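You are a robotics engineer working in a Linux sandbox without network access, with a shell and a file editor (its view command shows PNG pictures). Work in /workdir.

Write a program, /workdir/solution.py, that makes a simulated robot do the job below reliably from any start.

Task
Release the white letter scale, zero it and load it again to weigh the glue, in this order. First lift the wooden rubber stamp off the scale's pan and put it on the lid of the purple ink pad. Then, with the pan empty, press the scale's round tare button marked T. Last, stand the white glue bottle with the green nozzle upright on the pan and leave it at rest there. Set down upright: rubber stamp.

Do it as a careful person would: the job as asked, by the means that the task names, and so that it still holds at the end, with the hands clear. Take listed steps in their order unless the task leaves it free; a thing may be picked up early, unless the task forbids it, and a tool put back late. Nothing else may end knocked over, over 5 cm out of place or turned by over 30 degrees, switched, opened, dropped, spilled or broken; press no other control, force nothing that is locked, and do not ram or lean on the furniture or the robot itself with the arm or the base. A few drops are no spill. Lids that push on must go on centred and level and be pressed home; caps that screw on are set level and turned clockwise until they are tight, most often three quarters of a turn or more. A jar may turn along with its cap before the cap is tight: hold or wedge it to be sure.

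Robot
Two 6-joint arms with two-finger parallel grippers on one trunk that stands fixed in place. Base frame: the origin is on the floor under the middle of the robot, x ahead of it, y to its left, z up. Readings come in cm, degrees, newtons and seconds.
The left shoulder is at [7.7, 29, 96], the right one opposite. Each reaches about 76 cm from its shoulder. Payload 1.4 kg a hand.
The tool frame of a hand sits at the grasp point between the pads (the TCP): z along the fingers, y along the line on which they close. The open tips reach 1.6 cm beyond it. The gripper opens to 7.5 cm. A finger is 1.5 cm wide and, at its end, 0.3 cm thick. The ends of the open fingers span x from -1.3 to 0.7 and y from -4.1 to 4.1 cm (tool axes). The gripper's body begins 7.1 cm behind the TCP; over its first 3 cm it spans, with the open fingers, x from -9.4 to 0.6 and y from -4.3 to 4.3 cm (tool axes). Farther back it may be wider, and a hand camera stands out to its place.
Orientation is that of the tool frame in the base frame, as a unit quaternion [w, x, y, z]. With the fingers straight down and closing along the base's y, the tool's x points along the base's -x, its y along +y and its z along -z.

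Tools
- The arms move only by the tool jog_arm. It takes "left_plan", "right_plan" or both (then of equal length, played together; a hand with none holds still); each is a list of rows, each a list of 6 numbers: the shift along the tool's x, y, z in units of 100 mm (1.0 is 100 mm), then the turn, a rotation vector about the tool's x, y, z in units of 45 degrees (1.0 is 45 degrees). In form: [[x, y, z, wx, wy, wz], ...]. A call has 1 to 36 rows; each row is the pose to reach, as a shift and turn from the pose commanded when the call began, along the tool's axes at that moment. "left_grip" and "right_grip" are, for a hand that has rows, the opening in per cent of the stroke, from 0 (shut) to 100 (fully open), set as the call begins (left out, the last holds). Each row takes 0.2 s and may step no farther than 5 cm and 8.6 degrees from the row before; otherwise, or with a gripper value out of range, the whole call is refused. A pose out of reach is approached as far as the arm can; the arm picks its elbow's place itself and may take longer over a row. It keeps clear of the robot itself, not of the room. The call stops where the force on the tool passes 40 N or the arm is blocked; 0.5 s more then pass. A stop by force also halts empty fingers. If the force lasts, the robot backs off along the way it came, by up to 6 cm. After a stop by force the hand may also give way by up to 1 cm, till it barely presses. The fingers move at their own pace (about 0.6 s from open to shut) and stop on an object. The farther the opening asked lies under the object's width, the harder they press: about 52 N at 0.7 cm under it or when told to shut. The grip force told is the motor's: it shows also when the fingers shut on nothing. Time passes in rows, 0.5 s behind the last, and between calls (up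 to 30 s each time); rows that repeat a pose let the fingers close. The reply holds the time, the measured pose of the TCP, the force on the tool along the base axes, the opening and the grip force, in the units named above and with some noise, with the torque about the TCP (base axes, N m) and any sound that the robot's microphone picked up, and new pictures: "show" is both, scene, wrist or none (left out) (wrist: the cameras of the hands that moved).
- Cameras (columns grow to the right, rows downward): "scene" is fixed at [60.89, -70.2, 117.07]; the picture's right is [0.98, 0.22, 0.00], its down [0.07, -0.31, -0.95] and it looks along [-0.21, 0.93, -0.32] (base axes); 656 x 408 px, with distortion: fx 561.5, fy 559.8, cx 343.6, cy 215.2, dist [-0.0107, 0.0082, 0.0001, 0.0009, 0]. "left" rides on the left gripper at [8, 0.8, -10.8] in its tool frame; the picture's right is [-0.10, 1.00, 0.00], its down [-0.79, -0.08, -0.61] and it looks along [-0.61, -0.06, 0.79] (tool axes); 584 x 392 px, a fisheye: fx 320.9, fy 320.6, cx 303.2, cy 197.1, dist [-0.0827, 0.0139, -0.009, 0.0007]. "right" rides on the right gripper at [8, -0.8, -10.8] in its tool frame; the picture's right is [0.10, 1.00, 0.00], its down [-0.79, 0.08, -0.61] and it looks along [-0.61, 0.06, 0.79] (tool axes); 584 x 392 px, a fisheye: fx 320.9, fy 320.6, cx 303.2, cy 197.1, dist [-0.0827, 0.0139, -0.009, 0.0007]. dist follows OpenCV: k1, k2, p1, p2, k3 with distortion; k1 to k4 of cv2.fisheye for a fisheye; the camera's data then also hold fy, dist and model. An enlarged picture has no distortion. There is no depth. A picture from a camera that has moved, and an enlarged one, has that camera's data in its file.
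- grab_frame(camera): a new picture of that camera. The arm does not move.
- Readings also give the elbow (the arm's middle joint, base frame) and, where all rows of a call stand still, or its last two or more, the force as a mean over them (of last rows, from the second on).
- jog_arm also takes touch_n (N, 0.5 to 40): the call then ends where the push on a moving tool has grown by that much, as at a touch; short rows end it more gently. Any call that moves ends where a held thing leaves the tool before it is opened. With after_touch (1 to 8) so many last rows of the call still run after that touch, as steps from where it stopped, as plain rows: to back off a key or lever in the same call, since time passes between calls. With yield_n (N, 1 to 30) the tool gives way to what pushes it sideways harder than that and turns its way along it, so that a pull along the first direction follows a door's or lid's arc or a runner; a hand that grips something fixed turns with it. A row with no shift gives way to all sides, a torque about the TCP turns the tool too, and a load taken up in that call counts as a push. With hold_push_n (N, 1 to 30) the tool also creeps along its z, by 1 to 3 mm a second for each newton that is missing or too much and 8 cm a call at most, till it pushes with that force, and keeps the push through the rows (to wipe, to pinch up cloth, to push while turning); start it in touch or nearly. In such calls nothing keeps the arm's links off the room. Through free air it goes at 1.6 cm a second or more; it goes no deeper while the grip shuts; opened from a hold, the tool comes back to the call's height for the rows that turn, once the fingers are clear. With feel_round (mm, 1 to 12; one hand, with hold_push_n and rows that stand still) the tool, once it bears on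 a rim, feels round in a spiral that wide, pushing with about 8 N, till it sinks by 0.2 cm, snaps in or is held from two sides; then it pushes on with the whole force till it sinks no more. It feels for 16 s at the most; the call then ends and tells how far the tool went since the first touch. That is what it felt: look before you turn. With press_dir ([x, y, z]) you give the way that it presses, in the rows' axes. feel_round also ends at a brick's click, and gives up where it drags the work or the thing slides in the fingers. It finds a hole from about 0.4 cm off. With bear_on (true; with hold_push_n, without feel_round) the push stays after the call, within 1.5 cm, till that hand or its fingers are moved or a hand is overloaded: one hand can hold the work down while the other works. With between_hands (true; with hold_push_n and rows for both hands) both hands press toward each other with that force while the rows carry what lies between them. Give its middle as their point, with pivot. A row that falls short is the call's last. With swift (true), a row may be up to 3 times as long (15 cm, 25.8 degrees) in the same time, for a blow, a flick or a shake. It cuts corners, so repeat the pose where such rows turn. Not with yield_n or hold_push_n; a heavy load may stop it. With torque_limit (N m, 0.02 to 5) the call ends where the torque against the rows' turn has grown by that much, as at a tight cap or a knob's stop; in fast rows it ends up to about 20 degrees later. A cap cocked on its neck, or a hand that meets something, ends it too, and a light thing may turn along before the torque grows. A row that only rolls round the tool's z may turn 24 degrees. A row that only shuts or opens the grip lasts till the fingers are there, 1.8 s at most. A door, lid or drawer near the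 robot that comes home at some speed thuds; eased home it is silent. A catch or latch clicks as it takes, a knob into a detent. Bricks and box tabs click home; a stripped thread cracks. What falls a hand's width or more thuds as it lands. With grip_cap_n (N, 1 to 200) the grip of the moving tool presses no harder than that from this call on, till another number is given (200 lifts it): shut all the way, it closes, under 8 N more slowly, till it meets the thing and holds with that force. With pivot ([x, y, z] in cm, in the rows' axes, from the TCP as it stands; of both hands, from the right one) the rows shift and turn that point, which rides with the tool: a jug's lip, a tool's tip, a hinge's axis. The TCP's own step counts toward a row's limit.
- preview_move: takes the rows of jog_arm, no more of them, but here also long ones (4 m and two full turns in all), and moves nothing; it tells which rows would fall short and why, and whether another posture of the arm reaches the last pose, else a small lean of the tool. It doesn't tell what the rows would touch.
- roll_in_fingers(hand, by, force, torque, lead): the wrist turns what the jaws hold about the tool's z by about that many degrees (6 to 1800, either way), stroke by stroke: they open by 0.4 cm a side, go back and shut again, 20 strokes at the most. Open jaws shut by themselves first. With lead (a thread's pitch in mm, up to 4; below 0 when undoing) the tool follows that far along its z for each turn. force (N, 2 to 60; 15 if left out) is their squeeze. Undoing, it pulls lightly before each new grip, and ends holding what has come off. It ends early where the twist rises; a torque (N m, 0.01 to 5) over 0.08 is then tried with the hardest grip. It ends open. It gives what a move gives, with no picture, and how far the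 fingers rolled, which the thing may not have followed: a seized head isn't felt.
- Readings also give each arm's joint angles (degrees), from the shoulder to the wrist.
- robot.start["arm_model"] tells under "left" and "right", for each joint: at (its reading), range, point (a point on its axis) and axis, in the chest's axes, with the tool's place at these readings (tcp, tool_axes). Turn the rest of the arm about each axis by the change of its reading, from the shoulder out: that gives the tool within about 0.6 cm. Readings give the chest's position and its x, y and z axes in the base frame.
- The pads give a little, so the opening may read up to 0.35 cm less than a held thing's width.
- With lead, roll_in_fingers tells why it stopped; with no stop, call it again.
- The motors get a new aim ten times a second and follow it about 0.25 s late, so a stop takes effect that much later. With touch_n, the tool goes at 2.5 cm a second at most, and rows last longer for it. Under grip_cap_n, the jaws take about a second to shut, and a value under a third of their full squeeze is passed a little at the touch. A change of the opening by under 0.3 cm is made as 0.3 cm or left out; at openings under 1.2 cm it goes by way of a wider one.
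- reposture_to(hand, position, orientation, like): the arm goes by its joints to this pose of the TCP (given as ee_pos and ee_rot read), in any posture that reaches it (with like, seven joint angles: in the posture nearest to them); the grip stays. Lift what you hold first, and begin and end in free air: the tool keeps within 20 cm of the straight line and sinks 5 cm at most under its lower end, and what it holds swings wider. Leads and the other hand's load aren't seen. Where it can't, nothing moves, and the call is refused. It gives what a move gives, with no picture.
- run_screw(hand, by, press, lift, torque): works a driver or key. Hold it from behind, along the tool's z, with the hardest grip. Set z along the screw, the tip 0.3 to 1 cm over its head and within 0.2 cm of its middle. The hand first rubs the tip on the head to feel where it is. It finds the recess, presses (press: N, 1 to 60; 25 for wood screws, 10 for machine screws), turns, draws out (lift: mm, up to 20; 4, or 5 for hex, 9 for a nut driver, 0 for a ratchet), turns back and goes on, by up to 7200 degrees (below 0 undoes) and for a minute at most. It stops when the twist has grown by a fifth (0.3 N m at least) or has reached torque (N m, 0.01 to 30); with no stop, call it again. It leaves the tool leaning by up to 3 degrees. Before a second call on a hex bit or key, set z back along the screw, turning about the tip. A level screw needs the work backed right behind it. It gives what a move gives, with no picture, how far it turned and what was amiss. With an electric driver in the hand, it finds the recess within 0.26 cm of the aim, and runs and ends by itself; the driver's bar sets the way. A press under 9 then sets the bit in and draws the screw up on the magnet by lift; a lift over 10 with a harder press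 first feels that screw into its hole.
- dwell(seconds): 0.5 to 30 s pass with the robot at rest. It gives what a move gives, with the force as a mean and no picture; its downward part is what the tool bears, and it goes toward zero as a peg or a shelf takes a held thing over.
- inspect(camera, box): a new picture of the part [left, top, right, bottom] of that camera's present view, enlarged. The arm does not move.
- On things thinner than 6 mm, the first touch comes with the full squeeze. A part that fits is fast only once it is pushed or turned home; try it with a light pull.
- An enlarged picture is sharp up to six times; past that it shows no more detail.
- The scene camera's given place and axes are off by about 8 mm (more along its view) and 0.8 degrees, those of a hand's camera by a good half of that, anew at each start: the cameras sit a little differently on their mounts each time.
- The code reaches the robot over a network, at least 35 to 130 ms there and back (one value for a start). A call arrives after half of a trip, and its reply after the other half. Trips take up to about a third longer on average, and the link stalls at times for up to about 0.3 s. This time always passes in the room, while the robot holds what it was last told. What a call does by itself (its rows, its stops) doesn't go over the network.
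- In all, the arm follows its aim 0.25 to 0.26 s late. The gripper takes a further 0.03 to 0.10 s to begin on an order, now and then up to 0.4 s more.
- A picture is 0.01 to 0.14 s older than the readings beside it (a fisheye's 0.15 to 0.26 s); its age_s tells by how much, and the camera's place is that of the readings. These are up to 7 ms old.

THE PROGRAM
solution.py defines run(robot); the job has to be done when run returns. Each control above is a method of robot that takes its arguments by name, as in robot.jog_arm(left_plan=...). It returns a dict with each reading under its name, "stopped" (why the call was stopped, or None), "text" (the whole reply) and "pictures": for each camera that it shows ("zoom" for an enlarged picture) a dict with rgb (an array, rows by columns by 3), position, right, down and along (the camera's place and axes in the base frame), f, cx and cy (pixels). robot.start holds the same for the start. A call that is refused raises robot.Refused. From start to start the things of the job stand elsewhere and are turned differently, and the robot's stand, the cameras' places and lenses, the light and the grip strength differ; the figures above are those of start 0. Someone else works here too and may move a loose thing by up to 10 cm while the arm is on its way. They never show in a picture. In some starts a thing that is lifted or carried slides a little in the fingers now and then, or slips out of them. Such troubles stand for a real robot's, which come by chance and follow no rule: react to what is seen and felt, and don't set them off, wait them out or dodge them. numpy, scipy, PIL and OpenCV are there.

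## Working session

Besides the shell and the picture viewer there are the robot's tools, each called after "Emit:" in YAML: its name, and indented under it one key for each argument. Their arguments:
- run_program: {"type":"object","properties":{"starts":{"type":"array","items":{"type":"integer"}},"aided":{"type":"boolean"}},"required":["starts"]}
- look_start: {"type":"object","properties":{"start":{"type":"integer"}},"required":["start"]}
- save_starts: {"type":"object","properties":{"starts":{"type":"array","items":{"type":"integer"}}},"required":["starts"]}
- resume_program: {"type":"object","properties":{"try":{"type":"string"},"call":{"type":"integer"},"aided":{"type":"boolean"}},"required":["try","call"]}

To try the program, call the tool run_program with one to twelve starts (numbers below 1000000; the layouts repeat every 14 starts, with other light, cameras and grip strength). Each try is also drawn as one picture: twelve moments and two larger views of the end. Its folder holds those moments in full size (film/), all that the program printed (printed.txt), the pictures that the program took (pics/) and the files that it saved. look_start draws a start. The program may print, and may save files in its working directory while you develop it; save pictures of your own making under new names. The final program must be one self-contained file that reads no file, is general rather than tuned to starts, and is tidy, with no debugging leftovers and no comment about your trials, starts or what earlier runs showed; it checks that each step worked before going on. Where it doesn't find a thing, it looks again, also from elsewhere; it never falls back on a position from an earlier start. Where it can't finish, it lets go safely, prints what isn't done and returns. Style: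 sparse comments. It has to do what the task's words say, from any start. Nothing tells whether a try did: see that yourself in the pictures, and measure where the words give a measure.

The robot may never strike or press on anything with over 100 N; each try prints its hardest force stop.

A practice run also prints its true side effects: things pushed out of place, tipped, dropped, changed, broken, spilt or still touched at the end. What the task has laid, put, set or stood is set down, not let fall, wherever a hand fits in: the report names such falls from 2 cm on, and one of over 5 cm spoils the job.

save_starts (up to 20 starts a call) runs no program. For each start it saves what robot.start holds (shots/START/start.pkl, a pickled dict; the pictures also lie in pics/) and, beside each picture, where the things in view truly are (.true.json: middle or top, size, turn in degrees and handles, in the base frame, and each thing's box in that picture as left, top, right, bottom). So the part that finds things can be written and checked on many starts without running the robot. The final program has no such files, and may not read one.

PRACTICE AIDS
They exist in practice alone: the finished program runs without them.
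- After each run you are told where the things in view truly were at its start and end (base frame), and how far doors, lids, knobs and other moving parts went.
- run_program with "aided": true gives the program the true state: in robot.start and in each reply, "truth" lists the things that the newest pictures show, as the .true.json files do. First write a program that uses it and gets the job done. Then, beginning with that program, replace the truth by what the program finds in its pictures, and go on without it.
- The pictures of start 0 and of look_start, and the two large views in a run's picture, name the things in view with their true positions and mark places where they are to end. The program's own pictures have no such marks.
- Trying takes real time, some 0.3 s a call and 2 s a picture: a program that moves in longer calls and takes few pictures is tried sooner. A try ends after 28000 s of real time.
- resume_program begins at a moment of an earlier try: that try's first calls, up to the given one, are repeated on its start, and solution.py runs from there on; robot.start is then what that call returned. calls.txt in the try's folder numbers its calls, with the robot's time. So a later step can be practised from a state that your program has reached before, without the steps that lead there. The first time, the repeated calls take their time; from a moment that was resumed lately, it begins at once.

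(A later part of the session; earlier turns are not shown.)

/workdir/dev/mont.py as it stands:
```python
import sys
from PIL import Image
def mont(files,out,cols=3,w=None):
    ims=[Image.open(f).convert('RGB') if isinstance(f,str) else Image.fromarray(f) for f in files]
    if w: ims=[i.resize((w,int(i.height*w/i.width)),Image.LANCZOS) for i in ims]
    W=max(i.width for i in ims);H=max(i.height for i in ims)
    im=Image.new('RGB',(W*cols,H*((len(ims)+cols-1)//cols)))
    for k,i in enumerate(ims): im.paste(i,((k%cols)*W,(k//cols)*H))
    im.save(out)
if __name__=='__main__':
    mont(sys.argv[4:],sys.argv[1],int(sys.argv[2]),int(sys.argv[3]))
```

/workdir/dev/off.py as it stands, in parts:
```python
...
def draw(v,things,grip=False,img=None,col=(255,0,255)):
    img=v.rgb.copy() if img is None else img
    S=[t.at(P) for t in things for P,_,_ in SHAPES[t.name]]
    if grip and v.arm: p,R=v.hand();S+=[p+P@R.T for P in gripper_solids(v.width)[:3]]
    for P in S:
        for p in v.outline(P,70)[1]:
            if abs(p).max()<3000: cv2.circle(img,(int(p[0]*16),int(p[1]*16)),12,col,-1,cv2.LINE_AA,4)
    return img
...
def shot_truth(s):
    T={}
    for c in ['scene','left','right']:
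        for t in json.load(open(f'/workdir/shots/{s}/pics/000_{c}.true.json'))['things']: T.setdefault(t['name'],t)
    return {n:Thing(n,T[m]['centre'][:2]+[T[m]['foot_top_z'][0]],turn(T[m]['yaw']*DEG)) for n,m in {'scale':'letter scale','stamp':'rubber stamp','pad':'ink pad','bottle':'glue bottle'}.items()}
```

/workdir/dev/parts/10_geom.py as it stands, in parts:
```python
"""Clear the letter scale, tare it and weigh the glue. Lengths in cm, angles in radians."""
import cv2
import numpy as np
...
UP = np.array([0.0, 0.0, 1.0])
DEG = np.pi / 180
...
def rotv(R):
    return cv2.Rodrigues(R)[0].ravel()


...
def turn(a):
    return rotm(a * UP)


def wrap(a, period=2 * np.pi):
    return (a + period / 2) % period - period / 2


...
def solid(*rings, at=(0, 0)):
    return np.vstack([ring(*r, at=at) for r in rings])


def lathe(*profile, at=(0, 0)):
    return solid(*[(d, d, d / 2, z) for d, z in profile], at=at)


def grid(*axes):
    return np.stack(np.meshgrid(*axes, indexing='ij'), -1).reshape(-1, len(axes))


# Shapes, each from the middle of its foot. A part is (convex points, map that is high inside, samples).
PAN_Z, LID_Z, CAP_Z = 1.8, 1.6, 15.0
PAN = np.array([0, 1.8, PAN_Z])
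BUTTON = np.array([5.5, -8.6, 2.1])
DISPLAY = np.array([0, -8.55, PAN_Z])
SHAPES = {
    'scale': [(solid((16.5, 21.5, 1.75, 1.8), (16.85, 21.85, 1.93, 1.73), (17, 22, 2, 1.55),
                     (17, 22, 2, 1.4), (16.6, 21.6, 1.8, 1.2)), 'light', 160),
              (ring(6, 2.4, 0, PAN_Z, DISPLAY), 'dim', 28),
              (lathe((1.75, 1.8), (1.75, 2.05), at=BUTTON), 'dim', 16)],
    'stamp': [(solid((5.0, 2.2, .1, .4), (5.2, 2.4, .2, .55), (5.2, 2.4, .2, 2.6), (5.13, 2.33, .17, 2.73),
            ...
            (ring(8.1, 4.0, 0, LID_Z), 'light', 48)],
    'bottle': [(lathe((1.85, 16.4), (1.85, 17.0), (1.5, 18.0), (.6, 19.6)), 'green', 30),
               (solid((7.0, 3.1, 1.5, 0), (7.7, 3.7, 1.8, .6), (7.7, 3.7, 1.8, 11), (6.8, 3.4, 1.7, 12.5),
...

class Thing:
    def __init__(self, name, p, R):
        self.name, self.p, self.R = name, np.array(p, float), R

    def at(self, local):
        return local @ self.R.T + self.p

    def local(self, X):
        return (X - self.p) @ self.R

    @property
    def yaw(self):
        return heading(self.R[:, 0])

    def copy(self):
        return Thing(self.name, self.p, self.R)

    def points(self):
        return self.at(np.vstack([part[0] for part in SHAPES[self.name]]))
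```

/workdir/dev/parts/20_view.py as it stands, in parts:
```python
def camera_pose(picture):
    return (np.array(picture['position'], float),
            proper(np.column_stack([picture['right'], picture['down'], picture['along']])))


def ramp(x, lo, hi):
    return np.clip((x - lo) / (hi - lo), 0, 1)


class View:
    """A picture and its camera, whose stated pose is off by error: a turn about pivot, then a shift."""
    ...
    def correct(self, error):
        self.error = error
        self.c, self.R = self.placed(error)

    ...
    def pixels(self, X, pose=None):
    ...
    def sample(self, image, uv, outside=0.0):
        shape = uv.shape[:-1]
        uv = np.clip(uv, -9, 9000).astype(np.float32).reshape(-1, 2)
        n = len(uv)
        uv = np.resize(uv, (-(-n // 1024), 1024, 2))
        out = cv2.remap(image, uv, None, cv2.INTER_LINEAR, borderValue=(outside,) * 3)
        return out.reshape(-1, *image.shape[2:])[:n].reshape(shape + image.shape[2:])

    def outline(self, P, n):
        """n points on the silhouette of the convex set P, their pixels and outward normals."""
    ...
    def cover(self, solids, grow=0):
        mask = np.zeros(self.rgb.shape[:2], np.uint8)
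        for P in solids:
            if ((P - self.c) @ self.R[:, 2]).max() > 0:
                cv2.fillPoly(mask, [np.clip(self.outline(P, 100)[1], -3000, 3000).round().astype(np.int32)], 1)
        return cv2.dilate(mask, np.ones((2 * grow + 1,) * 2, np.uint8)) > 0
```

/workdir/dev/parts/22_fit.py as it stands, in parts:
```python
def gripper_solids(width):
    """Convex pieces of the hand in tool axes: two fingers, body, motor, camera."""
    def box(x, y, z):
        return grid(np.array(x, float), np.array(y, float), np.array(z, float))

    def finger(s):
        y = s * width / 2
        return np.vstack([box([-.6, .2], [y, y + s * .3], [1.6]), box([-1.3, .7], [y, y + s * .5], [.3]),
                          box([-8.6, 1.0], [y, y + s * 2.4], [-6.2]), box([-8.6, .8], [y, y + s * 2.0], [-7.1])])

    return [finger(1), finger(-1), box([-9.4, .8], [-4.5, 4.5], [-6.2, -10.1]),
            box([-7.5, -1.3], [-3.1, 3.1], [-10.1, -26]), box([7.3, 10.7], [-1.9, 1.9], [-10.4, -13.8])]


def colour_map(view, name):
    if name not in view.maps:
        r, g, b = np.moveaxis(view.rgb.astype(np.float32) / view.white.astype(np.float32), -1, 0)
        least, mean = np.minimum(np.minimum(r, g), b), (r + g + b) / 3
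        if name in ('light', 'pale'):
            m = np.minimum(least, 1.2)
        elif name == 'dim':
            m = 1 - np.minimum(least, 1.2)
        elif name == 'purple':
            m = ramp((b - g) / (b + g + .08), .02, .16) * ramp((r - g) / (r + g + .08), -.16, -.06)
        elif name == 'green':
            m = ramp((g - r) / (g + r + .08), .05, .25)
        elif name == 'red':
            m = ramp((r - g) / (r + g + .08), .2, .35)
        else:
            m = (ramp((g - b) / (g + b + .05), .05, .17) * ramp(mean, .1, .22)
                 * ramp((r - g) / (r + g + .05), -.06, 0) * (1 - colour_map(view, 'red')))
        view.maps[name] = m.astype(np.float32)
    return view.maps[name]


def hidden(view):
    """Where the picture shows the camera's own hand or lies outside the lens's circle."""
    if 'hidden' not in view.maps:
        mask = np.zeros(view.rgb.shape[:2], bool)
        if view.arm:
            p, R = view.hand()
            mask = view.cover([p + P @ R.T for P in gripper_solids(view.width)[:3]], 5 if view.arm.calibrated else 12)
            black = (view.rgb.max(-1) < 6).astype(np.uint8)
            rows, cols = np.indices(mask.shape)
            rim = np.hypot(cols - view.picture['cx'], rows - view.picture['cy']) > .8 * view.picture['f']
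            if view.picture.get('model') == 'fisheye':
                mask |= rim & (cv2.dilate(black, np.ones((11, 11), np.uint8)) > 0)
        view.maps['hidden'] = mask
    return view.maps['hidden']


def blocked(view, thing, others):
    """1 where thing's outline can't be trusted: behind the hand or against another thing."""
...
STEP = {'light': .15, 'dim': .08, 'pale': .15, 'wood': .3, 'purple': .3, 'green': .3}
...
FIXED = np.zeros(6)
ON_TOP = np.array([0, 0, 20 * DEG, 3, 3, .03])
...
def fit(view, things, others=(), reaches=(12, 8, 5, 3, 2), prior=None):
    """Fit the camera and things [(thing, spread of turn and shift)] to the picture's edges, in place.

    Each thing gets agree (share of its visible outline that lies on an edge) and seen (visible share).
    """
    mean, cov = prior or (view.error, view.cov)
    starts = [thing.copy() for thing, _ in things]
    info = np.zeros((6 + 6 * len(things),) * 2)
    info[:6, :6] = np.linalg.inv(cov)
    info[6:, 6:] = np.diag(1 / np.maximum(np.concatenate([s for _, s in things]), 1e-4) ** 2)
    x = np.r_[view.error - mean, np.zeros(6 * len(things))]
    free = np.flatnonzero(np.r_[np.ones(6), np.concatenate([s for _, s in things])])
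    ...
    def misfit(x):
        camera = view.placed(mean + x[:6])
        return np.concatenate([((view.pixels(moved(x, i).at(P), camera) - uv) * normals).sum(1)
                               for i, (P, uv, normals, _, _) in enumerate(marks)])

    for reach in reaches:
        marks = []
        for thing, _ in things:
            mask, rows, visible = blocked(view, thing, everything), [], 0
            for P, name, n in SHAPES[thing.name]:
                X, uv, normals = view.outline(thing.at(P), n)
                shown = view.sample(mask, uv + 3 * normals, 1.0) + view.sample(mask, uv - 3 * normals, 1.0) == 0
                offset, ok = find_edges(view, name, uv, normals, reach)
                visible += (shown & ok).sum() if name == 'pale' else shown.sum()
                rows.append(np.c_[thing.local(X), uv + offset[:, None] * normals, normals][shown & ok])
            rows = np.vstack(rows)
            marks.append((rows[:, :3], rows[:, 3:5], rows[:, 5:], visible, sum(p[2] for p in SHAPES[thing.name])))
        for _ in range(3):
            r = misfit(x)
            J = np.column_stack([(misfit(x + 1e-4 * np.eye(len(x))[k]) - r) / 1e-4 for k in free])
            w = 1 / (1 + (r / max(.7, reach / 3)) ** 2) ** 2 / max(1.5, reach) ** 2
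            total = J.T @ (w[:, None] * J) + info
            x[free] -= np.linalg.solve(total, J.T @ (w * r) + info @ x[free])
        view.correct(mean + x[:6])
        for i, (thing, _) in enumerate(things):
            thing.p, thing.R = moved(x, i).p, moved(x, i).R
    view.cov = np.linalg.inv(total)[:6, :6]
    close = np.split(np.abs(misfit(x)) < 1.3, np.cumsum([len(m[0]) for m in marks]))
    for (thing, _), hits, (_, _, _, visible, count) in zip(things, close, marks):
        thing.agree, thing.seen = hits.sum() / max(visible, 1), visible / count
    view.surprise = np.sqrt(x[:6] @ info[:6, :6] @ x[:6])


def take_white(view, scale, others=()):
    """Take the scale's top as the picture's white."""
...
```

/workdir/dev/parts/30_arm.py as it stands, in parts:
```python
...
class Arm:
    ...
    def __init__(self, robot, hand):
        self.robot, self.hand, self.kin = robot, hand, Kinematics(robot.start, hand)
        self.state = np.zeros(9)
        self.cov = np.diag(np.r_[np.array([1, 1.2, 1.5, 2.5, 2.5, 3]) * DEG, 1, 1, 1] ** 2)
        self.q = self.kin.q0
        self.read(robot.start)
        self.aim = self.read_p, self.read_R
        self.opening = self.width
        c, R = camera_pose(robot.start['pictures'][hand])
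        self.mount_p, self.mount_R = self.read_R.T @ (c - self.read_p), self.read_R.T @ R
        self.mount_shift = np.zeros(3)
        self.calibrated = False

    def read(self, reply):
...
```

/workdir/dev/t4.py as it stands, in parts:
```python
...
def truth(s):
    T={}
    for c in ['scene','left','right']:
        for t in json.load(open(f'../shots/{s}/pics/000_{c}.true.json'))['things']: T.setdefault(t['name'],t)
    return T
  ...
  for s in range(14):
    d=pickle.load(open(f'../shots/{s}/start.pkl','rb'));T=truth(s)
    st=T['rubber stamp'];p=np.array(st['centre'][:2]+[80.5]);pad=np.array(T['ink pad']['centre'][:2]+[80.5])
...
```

View /workdir/dev/a.png

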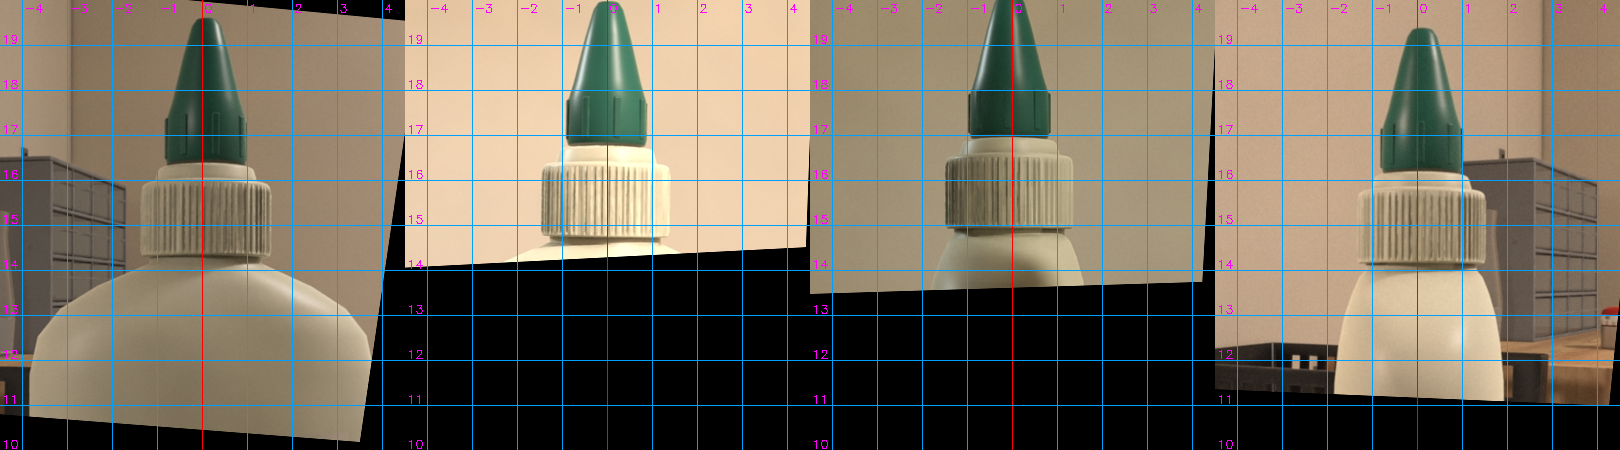

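```bash
cd /workdir
python3 - <<'E'
import re
p='dev/parts/10_geom.py';s=open(p).read()
a=s.index("    'bottle': [");b=s.index("}\n\n\nclass Thing")
s=s[:a]+"""    'bottle': [(lathe((1.75, 16.4), (1.78, 17.3), (1.45, 18.0), (.58, 19.45), (.3, 19.6)), 'green', 40),
               (solid((7.0, 3.1, 1.5, 0), (7.7, 3.7, 1.8, .6), (7.7, 3.7, 1.8, 11.7), (7.4, 3.6, 1.8, 12.4),
                      (6.4, 3.3, 1.65, 13.1), (4.6, 3, 1.5, 13.7), (2.7, 2.6, 1.3, 14.15)), 'pale', 70)],
"""+s[b:]
s=s.replace("1.8, 1.6, 15.0","1.8, 1.6, 15.3")
open(p,'w').write(s)
p='dev/parts/22_fit.py';s=open(p).read()
s=s.replace("box([-9.4, .8], [-4.5, 4.5], [-6.2, -10.1])","box([-9.4, .6], [-4.5, 4.5], [-6.8, -10.1])")
s=s.replace("ramp((g - b) / (g + b + .05), .05, .17)","ramp((g - b) / (g + b + .05), .05, .14)")
open(p,'w').write(s)
E
cat > dev/parts/24_find.py <<'E'

ZONE = (np.arange(26, 86, .6), np.arange(-45, 48, .6))
TOPS = np.arange(68, 90, 1.0)


def peaks(rows, count, apart):
    """The best of rows (score, x, y, ...), no two nearer than apart."""
    out = []
    for row in sorted(rows, key=lambda r: -r[0]):
        if len(out) < count and all(np.hypot(row[1] - o[1], row[2] - o[2]) > apart for o in out):
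            out.append(row)
    return out


def guess_scales(view, tops):
    """Bright rectangles of the scale's shape in a view from above, the likeliest first."""
    z, cell, n = np.median(tops), .5, 240
    middle = np.array([ZONE[0].mean(), ZONE[1].mean(), z])
    steps = (np.arange(n) - (n - 1) / 2) * cell
    uv = view.pixels(middle + np.dstack(np.meshgrid(steps, steps, [0])).reshape(n, n, 3))
    top = np.log(view.sample(colour_map(view, 'light'), uv) + .04)
    top[view.sample(hidden(view).astype(np.float32), uv, 1.0) > 0] = np.nan
    rows = []
    for yaw in np.arange(0, 180, 3.0):
        M = cv2.getRotationMatrix2D(((n - 1) / 2,) * 2, yaw, 1)
        image = cv2.warpAffine(top, M, (n, n), borderValue=np.nan)
        sides = []
        for axis, kernel in ((1, (1, 36)), (0, (26, 1))):
            rise = np.roll(image, -1, axis) - np.roll(image, 1, axis)
            sides.append([cv2.blur(np.nan_to_num(ramp(s * rise, .15, .9), nan=.25), kernel) for s in (1, -1)])
        for height in tops:
            k = (view.c[2] - z) / max(view.c[2] - height, 1)
            if not .6 < k < 1.6:
                continue
            a, b = round(8.5 * k / cell), round(11 * k / cell)
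            score = (np.roll(sides[0][0], a, 1) + np.roll(sides[0][1], -a, 1)
                     + np.roll(sides[1][0], b, 0) + np.roll(sides[1][1], -b, 0))
            i, j = np.unravel_index(np.argmax(score), score.shape)
            p = middle + turn(yaw * DEG) @ [steps[j], steps[i], 0]
            rows.append((score[i, j], *p[:2], yaw * DEG, view.c + (p - view.c) / k))
    return [Thing('scale', p - PAN_Z * UP, turn(yaw + flip))
            for score, _, _, yaw, p in peaks(rows, 4, 1.5) if score > 1.5 for flip in (0, np.pi)]


def face_contrast(view, scale):
    """How much darker the display and the button are than the same places on the scale turned round."""
    spots = np.vstack([DISPLAY + grid(np.arange(-2.5, 2.6, .5), [-.7, 0, .7], [0]),
                       BUTTON + grid([-.5, -.25, .25, .5], [-.4, 0, .4], [-.1])])
    light = np.where(hidden(view), np.nan, colour_map(view, 'light')).astype(np.float32)
    here, there = (view.sample(light, view.pixels(scale.at(spots * [s, s, 1])), np.nan) for s in (1, -1))
    if np.isfinite(here).sum() < 8:
        return 0.0
    return np.nanmedian(np.r_[there, 1.0]) - np.nanmean(here)


def guess(view, name, support, others, rests=(np.eye(3),)):
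    """Poses in which name's outline best parts its colours from the surroundings, the likeliest first."""
    spots = grid(*ZONE, [0.0])
    spots[:, 2] = support(spots)
    keys = {'stamp': [('wood', [[0, 0, 1.5]], .5)],
            'pad': [('purple', lathe((6.2, LID_Z), (8.4, LID_Z))[::2], .2)],
            'bottle': [('green', [[0, 0, 17.0], [0, 0, 18.0]], .45), ('light', [[0, 0, 15], [0, 0, 13]], .22)]}
    for colour, offsets, least in keys[name]:
        values = view.sample(colour_map(view, colour), view.pixels(spots[:, None] + np.array(offsets)))
        spots = spots[values.mean(1) > least]
    mask = blocked(view, Thing(name, view.c, np.eye(3)), others)
    tiles, rows = (spots[:, :2] // 8) @ [1, 100], []
    for tile in np.unique(tiles):
        group = spots[tiles == tile]
        centre = group.mean(0)
        for rest in rests:
            for yaw in np.arange(0, 180, 20 if name == 'bottle' else 10) * DEG:
                thing = resting(name, centre, turn(yaw) @ rest)
                score = 0
                for P, colour, n in SHAPES[name]:
                    X, _, normals = view.outline(thing.at(P), n // 2)
                    uv = view.pixels(X + (group - centre)[:, None])
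                    d = np.maximum(1.5, .4 * view.picture['f'] / np.linalg.norm(X - view.c, axis=1))[:, None] * normals
                    drop = view.sample(colour_map(view, colour), uv - d) - view.sample(colour_map(view, colour), uv + d)
                    drop = np.clip(drop / (2.5 * STEP[colour]), -.3, 1)
                    score = score + np.where(view.sample(mask, uv, 1.0) > 0, .2, drop).mean(1)
                k = np.argmax(score)
                rows.append((score[k] / len(SHAPES[name]), *group[k], thing.R))
    return [resting(name, np.array(row[1:4]), row[4]) for row in peaks(rows, 3, 2) if row[0] > .25]


def resting(name, spot, R):
    """The thing turned by R, with its middle over spot and its lowest point at spot's height."""
    thing = Thing(name, spot, R)
    if R[2, 2] < .99:
        P = (STAMP_BOX if name == 'stamp' else SHAPES[name][-1][0]) @ R.T
        thing.p = spot - np.r_[(P.min(0) + P.max(0))[:2] / 2, P[:, 2].min()]
    return thing


def filling(view, thing):
    """Share of the thing's first part that has its colour, where it is in sight."""
    P, colour, _ = SHAPES[thing.name][0]
    inside = view.cover([thing.at(P)]) & ~hidden(view)
    return colour_map(view, colour)[inside].mean() if inside.any() else 0.0


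class World:
    """What is known of the four things, in a frame tied to the scale."""
    ENOUGH = {'scale': (.68, .2, .4), 'stamp': (.62, .5, .6), 'pad': (.62, .3, .3), 'bottle': (.62, .2, .6)}

    def __init__(self):
        self.things, self.white, self.table = {}, {}, None

    def __getitem__(self, name):
        return self.things[name]

    def support(self, spots):
        z = np.full(len(spots), self.table)
        for name, half, height in (('pad', [5.5, 3.6], LID_Z), ('scale', [8.5, 11], PAN_Z)):
            if name in self.things:
                z[(np.abs(self[name].local(spots)[:, :2]) < half).all(1)] = self.table + height
        return z

    def fits(self, view, thing):
        agree, seen, filled = self.ENOUGH[thing.name]
        return thing.agree > agree and thing.seen > seen and filling(view, thing) > filled

    def attempt(self, view, things, **options):
        """Fit copies of view and things; returns the view, then the things."""
        view, things = copy.copy(view), [(thing.copy(), spread) for thing, spread in things]
        fit(view, things, self.things.values(), **options)
        return (view, *[thing for thing, _ in things])

    def find_scale(self, view):
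        tops = TOPS if self.table is None else self.table + PAN_Z + np.arange(-3, 3.1, 1)
        found = []
        for scale in guess_scales(view, tops):
            trial = copy.copy(view)
            if take_white(trial, scale) and face_contrast(trial, scale) > -.02:
                for reaches in ((16, 12, 8, 5, 3, 2), (8, 5, 3, 3, 2)):
                    result = self.attempt(trial, [(scale, ON_TOP + [0, 0, 0, 0, 0, 5])], reaches=reaches)
                    if self.fits(*result) and result[1].seen > .5 and face_contrast(*result) > .12:
                        found.append(result)
        return max(found, key=lambda r: r[1].agree * r[1].seen, default=None)

    def register(self, view, camera):
        """The view with its camera placed by the scale; view.placed_well tells whether that worked."""
        view.white, view.placed_well = self.white.get(camera, view.white), False
        known = self.things.get('scale')
        if known:
            take_white(view, known, self.things.values())
            tracked, scale = self.attempt(view, [(known, FIXED)])
            if scale.seen < .15 and camera in self.white:
                view.white = self.white[camera]
                view.maps = {}
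                return view
            if self.fits(tracked, scale) and scale.agree > .85 and tracked.surprise < 5:
                return self.accept(tracked, camera)
        found = self.find_scale(view)
        if found:
            placed, seen = found
            if not known:
                self.things['scale'], self.table = seen, seen.p[2]
                return self.accept(self.attempt(placed, [(seen, FIXED)], reaches=(2,))[0], camera)
            for target in (known, Thing('scale', np.r_[seen.p[:2], self.table], seen.R)):
                G = target.R @ seen.R.T
                W = G @ placed.R @ view.stated[1].T
                c = target.p + G @ (placed.c - seen.p)
                error = np.r_[rotv(W), c - view.pivot - W @ (view.stated[0] - view.pivot)]
                off = error - view.error
                if off @ np.linalg.solve(view.cov + np.diag([1e-4] * 3 + [.04] * 3), off) < 25:
                    placed.correct(error)
                    self.things['scale'] = target
                    return self.accept(self.attempt(placed, [(target, FIXED)], reaches=(3, 2),
                                                    prior=(view.error, view.cov))[0], camera)
        if known and self.fits(tracked, scale) and tracked.surprise < 5:
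            return self.accept(tracked, camera)
        view.white, view.maps = self.white.get(camera, view.white), {}
        return view

    def accept(self, view, camera):
        take_white(view, self['scale'], self.things.values())
        self.white[camera], view.placed_well = view.white, True
        return view

    def find(self, view, name, anywhere=True):
        """Follow name from where it was, else search for it; returns the view fitted along with it, or None."""
        results = []
        if name in self.things:
            results.append(self.attempt(view, [(self[name], ON_TOP)]))
        if anywhere and not any(self.fits(*r) and r[1].agree > .8 for r in results):
            results += [self.attempt(view, [(thing, ON_TOP)], reaches=(8, 5, 3, 3, 2))
                        for thing in guess(view, name, self.support, self.things.values())]
        results = [r for r in results if self.fits(*r) and r[0].surprise < 4]
        if not results:
            return None
        view, self.things[name] = max(results, key=lambda r: r[1].agree * r[1].seen ** .5)
        return view

E
sed -i 's/^import cv2$/import copy\n\nimport cv2/; s/^DISPLAY = .*/&\nSTAMP_BOX = solid((5.2, 2.4, 0, 0), (5.2, 2.4, 0, 2.8))/' dev/parts/10_geom.py
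cat >> dev/parts/20_view.py <<'E'

def scene_view(picture, error=None, cov=None):
    c, R = camera_pose(picture)
    if error is None:
        error, cov = np.zeros(6), np.diag([.6 * DEG] * 3 + [.6] * 3) ** 2
    return View(picture, c, R, c, error, cov)

E
cat > dev/t8.py <<'E'
from off import *
import os
out=[]
for s in (map(int,sys.argv[1:]) if sys.argv[1:] else sorted(map(int,os.listdir('../shots')))):
    d=pickle.load(open(f'../shots/{s}/start.pkl','rb'));T=shot_truth(s);W=World();t0=time.time()
    v=W.register(scene_view(d['pictures']['scene']),'scene');line=[]
    if not v.placed_well: print(s,'NO SCALE');out.append(v.rgb);continue
    S=W['scale'];line.append(f"{(S.p-T['scale'].p).round(1)} {np.degrees(wrap(S.yaw-T['scale'].yaw)):.0f} a{S.agree:.2f}");bad=False
    for n in('bottle','pad','stamp'):
        if not W.find(v,n): line.append(n+' MISSING');bad=True;continue
        e=np.linalg.norm(S.local(W[n].p)-T['scale'].local(T[n].p));a=np.degrees(wrap(W[n].yaw-S.yaw-T[n].yaw+T['scale'].yaw,np.pi))
        line.append(f"{n} {e:.1f} {a:.0f} a{W[n].agree:.2f}");bad|=e>1.5
    print(s,*line,f'{time.time()-t0:.1f}s','BAD'*int(bad),sep=' | ')
    if bad: out.append(draw(v,W.things.values()))
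if out: mont(out[:6],'a.png',3,520)
E
cd dev; python3 t8.py
```

```text
0 | [0.2 0.6 0.8] 1 a0.95 | bottle 0.5 10 a0.81 | pad 0.3 -1 a0.99 | stamp 0.4 1 a0.76 | 1.2s | 
1 | [ 0.5  1.  -0.9] -0 a0.96 | bottle 0.2 -6 a0.73 | pad 0.2 -1 a0.94 | stamp 0.1 -1 a0.99 | 1.3s | 
2 NO SCALE
3 | [ 1.6 -1.8 -0.3] -0 a0.88 | bottle 0.4 -2 a0.91 | pad 1.3 -0 a0.90 | stamp 4.4 4 a0.93 | 1.1s | BAD
4 NO SCALE
5 | [ 1.1 -2.1  0.4] -0 a0.84 | bottle 0.3 2 a0.88 | pad 1.5 -0 a0.80 | stamp MISSING | 1.0s | BAD
6 | [ 3.2 -1.9  0.9] -0 a0.85 | bottle MISSING | pad 1.3 1 a0.94 | stamp 4.4 -10 a0.64 | 1.1s | BAD
7 | [ 1.3 -1.8  0.1] -180 a0.82 | bottle 39.0 -7 a0.72 | pad 41.6 0 a0.99 | stamp 15.3 1 a0.96 | 1.2s | BAD
8 | [-0.2  0.7 -1.3] 0 a0.93 | bottle 0.2 -17 a0.87 | pad 0.4 0 a0.93 | stamp 0.4 1 a0.94 | 1.2s | 
9 | [-1.   0.9 -0.1] -0 a0.93 | bottle 0.1 -11 a0.82 | pad 0.1 -1 a0.97 | stamp 0.2 1 a0.91 | 1.3s | 
10 | [ 0.4  0.3 -0.8] -0 a0.97 | bottle 0.5 -10 a0.87 | pad 0.4 -2 a0.99 | stamp 0.2 4 a0.94 | 1.4s | 
11 | [-0.  -2.3 -1.4] -1 a0.90 | bottle 1.1 -7 a0.82 | pad 0.9 1 a0.92 | stamp 0.3 -0 a0.87 | 1.2s | 
12 NO SCALE
13 | [-0.2 -0.7  0.1] 0 a0.93 | bottle 0.5 -8 a0.86 | pad 0.2 -1 a0.87 | stamp 3.8 -2 a0.97 | 1.1s | BAD
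14 | [-0.1 -0.2  0.1] -0 a0.91 | bottle 0.9 8 a0.77 | pad 0.5 -1 a0.84 | stamp 4.6 -3 a0.94 | 1.2s | BAD
15 | [-0.  -0.3 -0.2] 1 a0.95 | bottle 0.3 53 a0.91 | pad 0.2 -0 a0.81 | stamp 4.8 0 a0.99 | 1.4s | BAD
16 | [-1.1  0.2 -1.4] 0 a0.92 | bottle 1.0 -0 a0.91 | pad MISSING | stamp 0.5 0 a0.95 | 1.1s | BAD
17 | [-0.4 -2.  -0.2] -1 a0.88 | bottle MISSING | pad 1.8 -1 a0.74 | stamp 5.1 6 a0.84 | 1.0s | BAD
18 | [0.4 0.7 1. ] -1 a0.88 | bottle 0.4 -7 a0.70 | pad MISSING | stamp MISSING | 1.4s | BAD
19 | [-0.5 -0.8 -0.8] 1 a0.98 | bottle 0.2 7 a0.81 | pad 0.3 -0 a0.97 | stamp 0.2 0 a0.99 | 1.4s | 
```

```bash
cd /workdir/dev; cat > t9.py <<'E'
from off import *
out=[]
for s in (2,4,7,12):
    d=pickle.load(open(f'../shots/{s}/start.pkl','rb'));T=shot_truth(s);W=World()
    v=scene_view(d['pictures']['scene']);print(s,v.white)
    for sc in guess_scales(v,TOPS):
        if np.linalg.norm(sc.p-T['scale'].p)>9: continue
        t=copy.copy(v);take_white(t,sc);c0=face_contrast(t,sc)
        r=W.attempt(t,[(sc,ON_TOP+[0,0,0,0,0,5])],reaches=(16,12,8,5,3,2))
        print('  ',sc.p-T['scale'].p,int(np.degrees(wrap(sc.yaw-T['scale'].yaw))),t.white,f'c0 {c0:.2f} -> {r[1].p-T["scale"].p} a {r[1].agree:.2f} c {face_contrast(*r):.2f}')
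for s in (6,16,17,18):
    d=pickle.load(open(f'../shots/{s}/start.pkl','rb'));T=shot_truth(s);W=World()
    v=W.register(scene_view(d['pictures']['scene']),'scene')
    m=np.dstack([colour_map(v,k) for k in('wood','green','purple')]);out.append(np.vstack([v.rgb[130:],(m[130:]*255).astype(np.uint8)]))
mont(out,'a.png',4,400)
E
python3 t9.py
```

```text
2 [205. 184. 154.]
   [3.28 0.85 2.2 ] -180 [220.  211.  192.5] c0 0.04 -> [0.91 0.35 0.86] a 0.63 c -0.15
   [3.28 0.85 2.2 ] 0 [218.  208.  190.5] c0 -0.23 -> [0.92 0.36 0.86] a 0.77 c -0.09
   [-3.83  1.04 -2.8 ] -180 [219.  210.5 193. ] c0 0.59 -> [-2.85  0.46 -1.59] a 0.42 c 0.28
   [-3.83  1.04 -2.8 ] 0 [218. 208. 190.] c0 -0.60 -> [-0.14  0.49  0.1 ] a 0.68 c -0.17
4 [255. 255. 246.]
   [-1.47 -0.94 -0.8 ] -180 [233. 217. 194.] c0 0.09 -> [-0.57 -0.15 -0.84] a 0.74 c -0.03
   [-1.47 -0.94 -0.8 ] 0 [233. 217. 194.] c0 -0.11 -> [-0.56 -0.15 -0.86] a 0.92 c 0.03
   [ 1.86  2.73 -3.8 ] -180 [234. 218. 194.] c0 0.34 -> [-0.41  0.02 -0.93] a 0.75 c -0.03
   [ 1.86  2.73 -3.8 ] 0 [233.  216.  193.5] c0 -0.02 -> [-0.4   0.02 -0.94] a 0.92 c 0.03
7 [222. 208. 182.]
   [ 2.01 -2.1   0.2 ] -180 [220. 209. 187.] c0 0.05 -> [ 1.28 -1.79  0.06] a 0.82 c 0.14
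   [ 2.01 -2.1   0.2 ] 0 [220. 209. 187.] c0 -0.07 -> [ 1.29 -1.78  0.05] a 0.99 c -0.12
   [ 5.1  -6.47  3.2 ] -180 [221. 210. 188.] c0 0.37 -> [ 1.37 -2.03  0.13] a 0.82 c 0.14
   [ 5.1  -6.47  3.2 ] 0 [220.5 209.  187.5] c0 -0.25 -> [ 5.95 -7.32  3.84] a 0.42 c -0.06
12 [222. 198. 167.]
   [1.62 1.35 0.2 ] -180 [232.5 219.  197. ] c0 0.06 -> [ 0.09  1.45 -0.16] a 0.59 c 0.08
   [1.62 1.35 0.2 ] 0 [231.5 217.  195. ] c0 -0.05 -> [ 0.06  1.42 -0.19] a 0.76 c -0.00
```

View /workdir/dev/a.png

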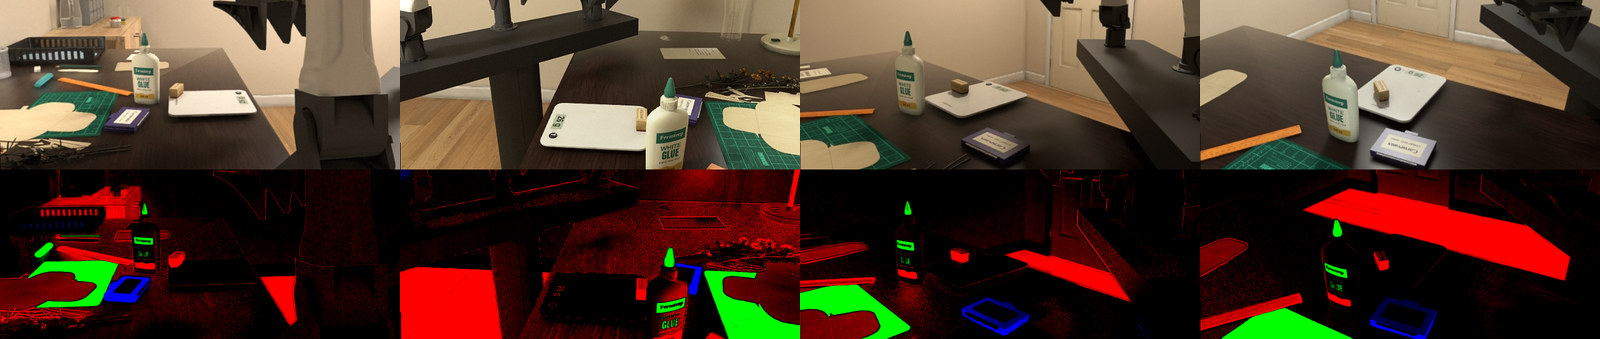

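```bash
cd /workdir/dev; cat > t10.py <<'E'
from off import *
import os
keep=[k for k in pickle.load(open('keep.pkl','rb')) if k[1] not in('tips','nozzle')]
for s in sorted(map(int,os.listdir('../shots'))):
    d=pickle.load(open(f'../shots/{s}/start.pkl','rb'));T=shot_truth(s);v=scene_view(d['pictures']['scene']);take_white(v,T['scale'],T.values())
    fit(v,[(T[n],FIXED) for n in('scale','pad','bottle')],T.values(),reaches=(20,12,8,5,3,2));take_white(v,T['scale'],T.values());keep.append((s,'scene',v,T))
pickle.dump(keep,open('keep2.pkl','wb'))
er=lambda m,k:cv2.erode(m.astype(np.uint8),np.ones((k,k)))>0
di=lambda m,k:cv2.dilate(m.astype(np.uint8),np.ones((k,k)))>0
rng=np.random.default_rng(0);out=[]
for name,fx in(('stamp',lambda r,g,b:(g-b)/(g+b+.05)),('stamp',lambda r,g,b:(r-g)/(r+g+.05)),('pad',lambda r,g,b:(b-g)/(b+g+.08)),('bottle',lambda r,g,b:(g-r)/(g+r+.08))):
    im=np.full((400,400,3),255,np.uint8);pts=[]
    for s,tag,v,T in keep:
        if s==4 and tag=='stamp near': continue
        x=cv2.GaussianBlur(v.rgb,(3,3),.6)/v.white;m=v.cover([T[name].at(SHAPES[name][0][0])]);ok=blocked(v,T[name],T.values())==0
        ins=er(m,5)&ok
        if name=='pad': ins&=~v.cover([T[name].at(SHAPES[name][1][0])],3)
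        for M,c in((ins,(255,0,0)),(di(m,19)&~di(m,7)&ok,(0,0,255))):
            P=x[M]
            if len(P)>20: pts+=[(p,c) for p in P[rng.integers(len(P),size=60)]]
    for i in rng.permutation(len(pts)):
        p,c=pts[i];u,w=int(150+fx(*p)*500),int(399-p.mean()*330)
        if 0<=u<400 and 0<=w<400: im[w,u]=c
    for k in range(-3,5): im[::4,150+50*k]=0 if k==0 else 150
    for k in range(6): im[399-int(k*.2*330),::4]=150
    out.append(im)
mont(out,'a.png',4)
E
python3 t10.py
```

```text
(no output)
```

View /workdir/dev/a.png

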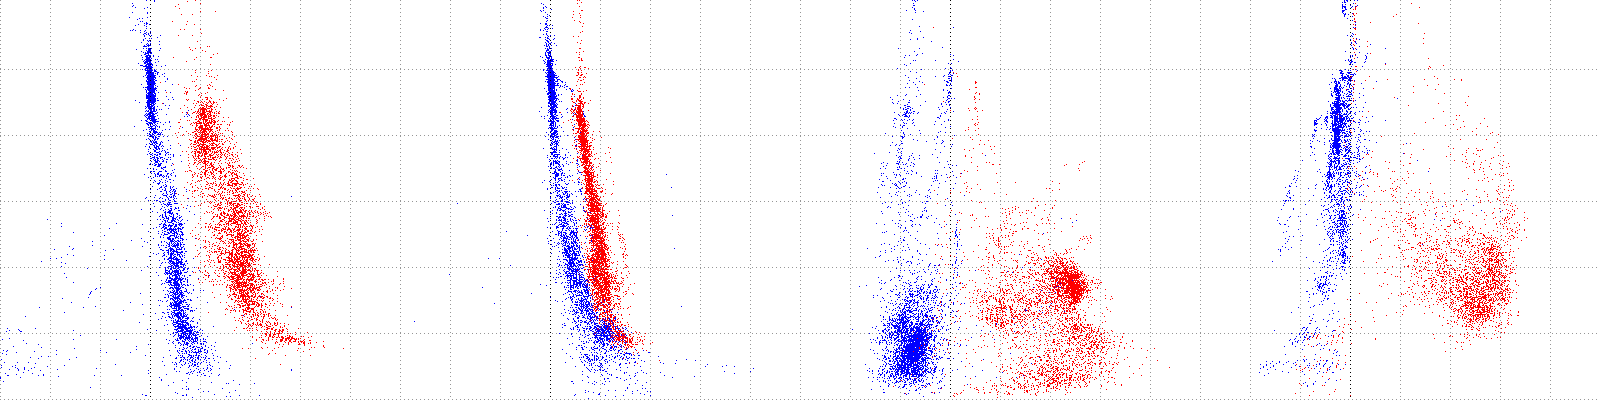

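```bash
cd /workdir/dev; python3 - <<'E'
p='parts/22_fit.py';s=open(p).read()
a=s.index("def colour_map");b=s.index("def hidden")
s=s[:a]+'''def colour_map(view, name):
    if name not in view.maps:
        rgb = view.rgb.astype(np.float32) / view.white.astype(np.float32)
        r, g, b = np.moveaxis(cv2.GaussianBlur(rgb, (3, 3), .6), -1, 0)
        mean = (r + g + b) / 3
        if name in ('light', 'pale'):
            m = np.minimum(rgb.min(-1), 1.2)
        elif name == 'dim':
            m = 1 - colour_map(view, 'light')
        elif name == 'purple':
            m = ramp((b - g) / (b + g + .08), .005, .05) * ramp((r - g) / (r + g + .08), -.16, -.06)
        elif name == 'green':
            m = ramp((g - r) / (g + r + .08), .02, .14)
        elif name == 'red':
            m = ramp((r - g) / (r + g + .08), .17, .27)
        else:
            m = (ramp((g - b) / (g + b + .05) + .11 * np.minimum(mean, .9), .125, .185) * ramp(mean, .1, .17)
                 * ramp((r - g) / (r + g + .05), -.04, .02) * (1 - colour_map(view, 'red')))
        view.maps[name] = m.astype(np.float32)
    return view.maps[name]


'''+s[b:]
s=s.replace("mask, rows, visible = blocked(view, thing, everything), [], 0","mask, rows, visible = blocked(view, thing, everything), [], []")
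s=s.replace("visible += (shown & ok).sum() if name == 'pale' else shown.sum()","visible.append((shown & ok).sum() if name == 'pale' else shown.sum())")
s=s.replace("""            rows = np.vstack(rows)
            marks.append((rows[:, :3], rows[:, 3:5], rows[:, 5:], visible, sum(p[2] for p in SHAPES[thing.name])))
""","""            ends, rows = np.cumsum([len(r) for r in rows]), np.vstack(rows)
            marks.append((rows[:, :3], rows[:, 3:5], rows[:, 5:], np.array(visible), ends))
""")
s=s.replace("""    for (thing, _), hits, (_, _, _, visible, count) in zip(things, close, marks):
        thing.agree, thing.seen = hits.sum() / max(visible, 1), visible / count
""","""    for (thing, _), hits, (_, _, _, visible, ends) in zip(things, close, marks):
        counts = np.array([n for _, _, n in SHAPES[thing.name]])
        thing.agree, thing.seen = hits.sum() / max(visible.sum(), 1), visible.sum() / counts.sum()
        thing.parts = np.array([h.sum() for h in np.split(hits, ends[:-1])]) / counts
""")
s=s.replace("    Each thing gets agree (share of its visible outline that lies on an edge) and seen (visible share).","    Each thing gets seen (visible share of its outline), agree (share of that on an edge) and parts\n    (share of each part's whole outline on an edge).")
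open(p,'w').write(s)
p='parts/24_find.py';s=open(p).read()
a=s.index("def face_contrast");b=s.index("def guess(")
s=s[:a]+s[b:]
s=s.replace("if take_white(trial, scale) and face_contrast(trial, scale) > -.02:","if take_white(trial, scale):")
s=s.replace("and face_contrast(*result) > .12:","and result[1].parts[1:].max() > .6:")
s=s.replace("""def guess(view, name, support, others, rests=(np.eye(3),)):""","""def guess(view, name, spots, others, rests=(np.eye(3),)):""")
s=s.replace("""    spots = grid(*ZONE, [0.0])
    spots[:, 2] = support(spots)
""","")
s=s.replace("guess(view, name, self.support, self.things.values())","guess(view, name, self.spots(view, name), self.things.values())")
a=s.index("    def support(");b=s.index("    def fits(")
s=s[:a]+'''    def support(self, spots, but=None):
        z = np.full(len(spots), self.table)
        for name, half, height in (('pad', [5.5, 3.6], LID_Z), ('scale', [8.5, 11], PAN_Z)):
            if name in self.things and name != but:
                z[(np.abs(self[name].local(spots)[:, :2]) < half).all(1)] = self.table + height
        return z

    def spots(self, view, name):
        """Places where name could stand; none for the stamp where the scale or the pad would hide its foot."""
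        spots = grid(*ZONE, [0.0])
        spots[:, 2] = self.support(spots, but=name)
        if name == 'stamp':
            sight = view.c - spots
            for rise in (.8, 1.5):
                over = spots + sight * (rise / np.maximum(sight[:, 2:], 1))
                keep = self.support(over) < over[:, 2]
                spots, sight = spots[keep], sight[keep]
        return spots

'''+s[b:]
open(p,'w').write(s)
E
python3 t8.py
```

```text
0 | [0.2 0.6 0.8] 1 a0.95 | bottle 0.3 10 a0.72 | pad 0.3 -1 a0.99 | stamp 0.2 0 a0.90 | 1.5s | 
1 | [ 0.5  1.  -0.9] -0 a0.96 | bottle 0.2 -3 a0.84 | pad 0.2 -0 a0.91 | stamp 0.0 -0 a0.90 | 1.5s | 
2 | [0.9 0.4 0.9] -0 a0.77 | bottle 0.1 -6 a0.87 | pad 0.1 -0 a0.94 | stamp 0.1 2 a1.00 | 1.5s | 
3 | [ 1.6 -1.8 -0.3] -0 a0.88 | bottle 0.3 -2 a0.92 | pad 1.3 0 a0.95 | stamp 0.3 0 a1.00 | 1.5s | 
4 | [-0.4  0.  -0.9] 0 a0.92 | bottle 0.6 34 a0.77 | pad 0.2 -0 a0.88 | stamp 0.2 -1 a0.83 | 1.4s | 
5 | [ 1.1 -2.1  0.4] -0 a0.84 | bottle 0.3 2 a0.89 | pad 1.5 1 a0.85 | stamp 0.2 -3 a0.94 | 1.4s | 
6 | [ 3.2 -1.9  0.9] -0 a0.85 | bottle 0.3 -1 a0.99 | pad 1.5 1 a0.91 | stamp 0.1 -3 a0.89 | 1.4s | BAD
7 | [ 1.3 -1.8  0. ] 0 a0.99 | bottle 0.1 -11 a0.77 | pad 0.3 -0 a0.99 | stamp 0.1 -1 a1.00 | 1.4s | 
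8 | [-0.2  0.7 -1.3] 0 a0.93 | bottle 0.2 -17 a0.87 | pad 0.3 -0 a0.96 | stamp 0.3 8 a0.73 | 1.5s | 
9 | [-1.   0.9 -0.1] -0 a0.93 | bottle 0.3 -4 a0.76 | pad 0.2 -1 a0.98 | stamp 0.2 0 a0.99 | 1.5s | 
10 | [ 0.4  0.3 -0.8] -0 a0.97 | bottle 0.5 -12 a0.94 | pad 0.6 -2 a0.98 | stamp 0.1 2 a0.99 | 1.6s | 
11 | [-0.  -2.3 -1.4] -1 a0.90 | bottle 0.9 -8 a0.92 | pad 1.1 2 a0.75 | stamp 0.5 -1 a0.96 | 1.7s | 
12 | [ 0.1  1.4 -0.2] -0 a0.76 | bottle 0.5 -7 a0.68 | pad 0.1 -1 a0.89 | stamp 0.1 -3 a1.00 | 1.8s | 
13 | [-0.2 -0.7  0.1] 0 a0.93 | bottle 0.5 -8 a0.81 | pad 0.2 1 a0.87 | stamp 0.3 -3 a0.84 | 1.7s | 
14 | [-0.1 -0.2  0.1] -0 a0.91 | bottle 0.7 63 a0.84 | pad 0.6 0 a0.90 | stamp 0.3 -1 a0.93 | 1.7s | 
15 | [-0.  -0.3 -0.2] 1 a0.95 | bottle 0.4 54 a0.91 | pad 0.5 -2 a0.85 | stamp 0.6 2 a0.96 | 1.8s | 
16 | [-0.7  0.1 -1.1] 0 a0.92 | bottle 0.8 1 a0.86 | pad 0.6 -0 a1.00 | stamp 0.3 0 a0.95 | 1.7s | 
17 | [-0.4 -2.  -0.2] -1 a0.88 | bottle 0.4 -4 a0.94 | pad 1.7 -2 a0.93 | stamp 0.8 0 a0.93 | 1.5s | BAD
18 | [0.4 0.7 1. ] -1 a0.88 | bottle 0.4 -7 a0.82 | pad MISSING | stamp 0.3 -4 a0.73 | 1.5s | BAD
19 | [-0.5 -0.8 -0.8] 1 a0.98 | bottle 0.2 7 a0.80 | pad 0.4 0 a0.99 | stamp 0.2 -1 a1.00 | 1.5s | 
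```

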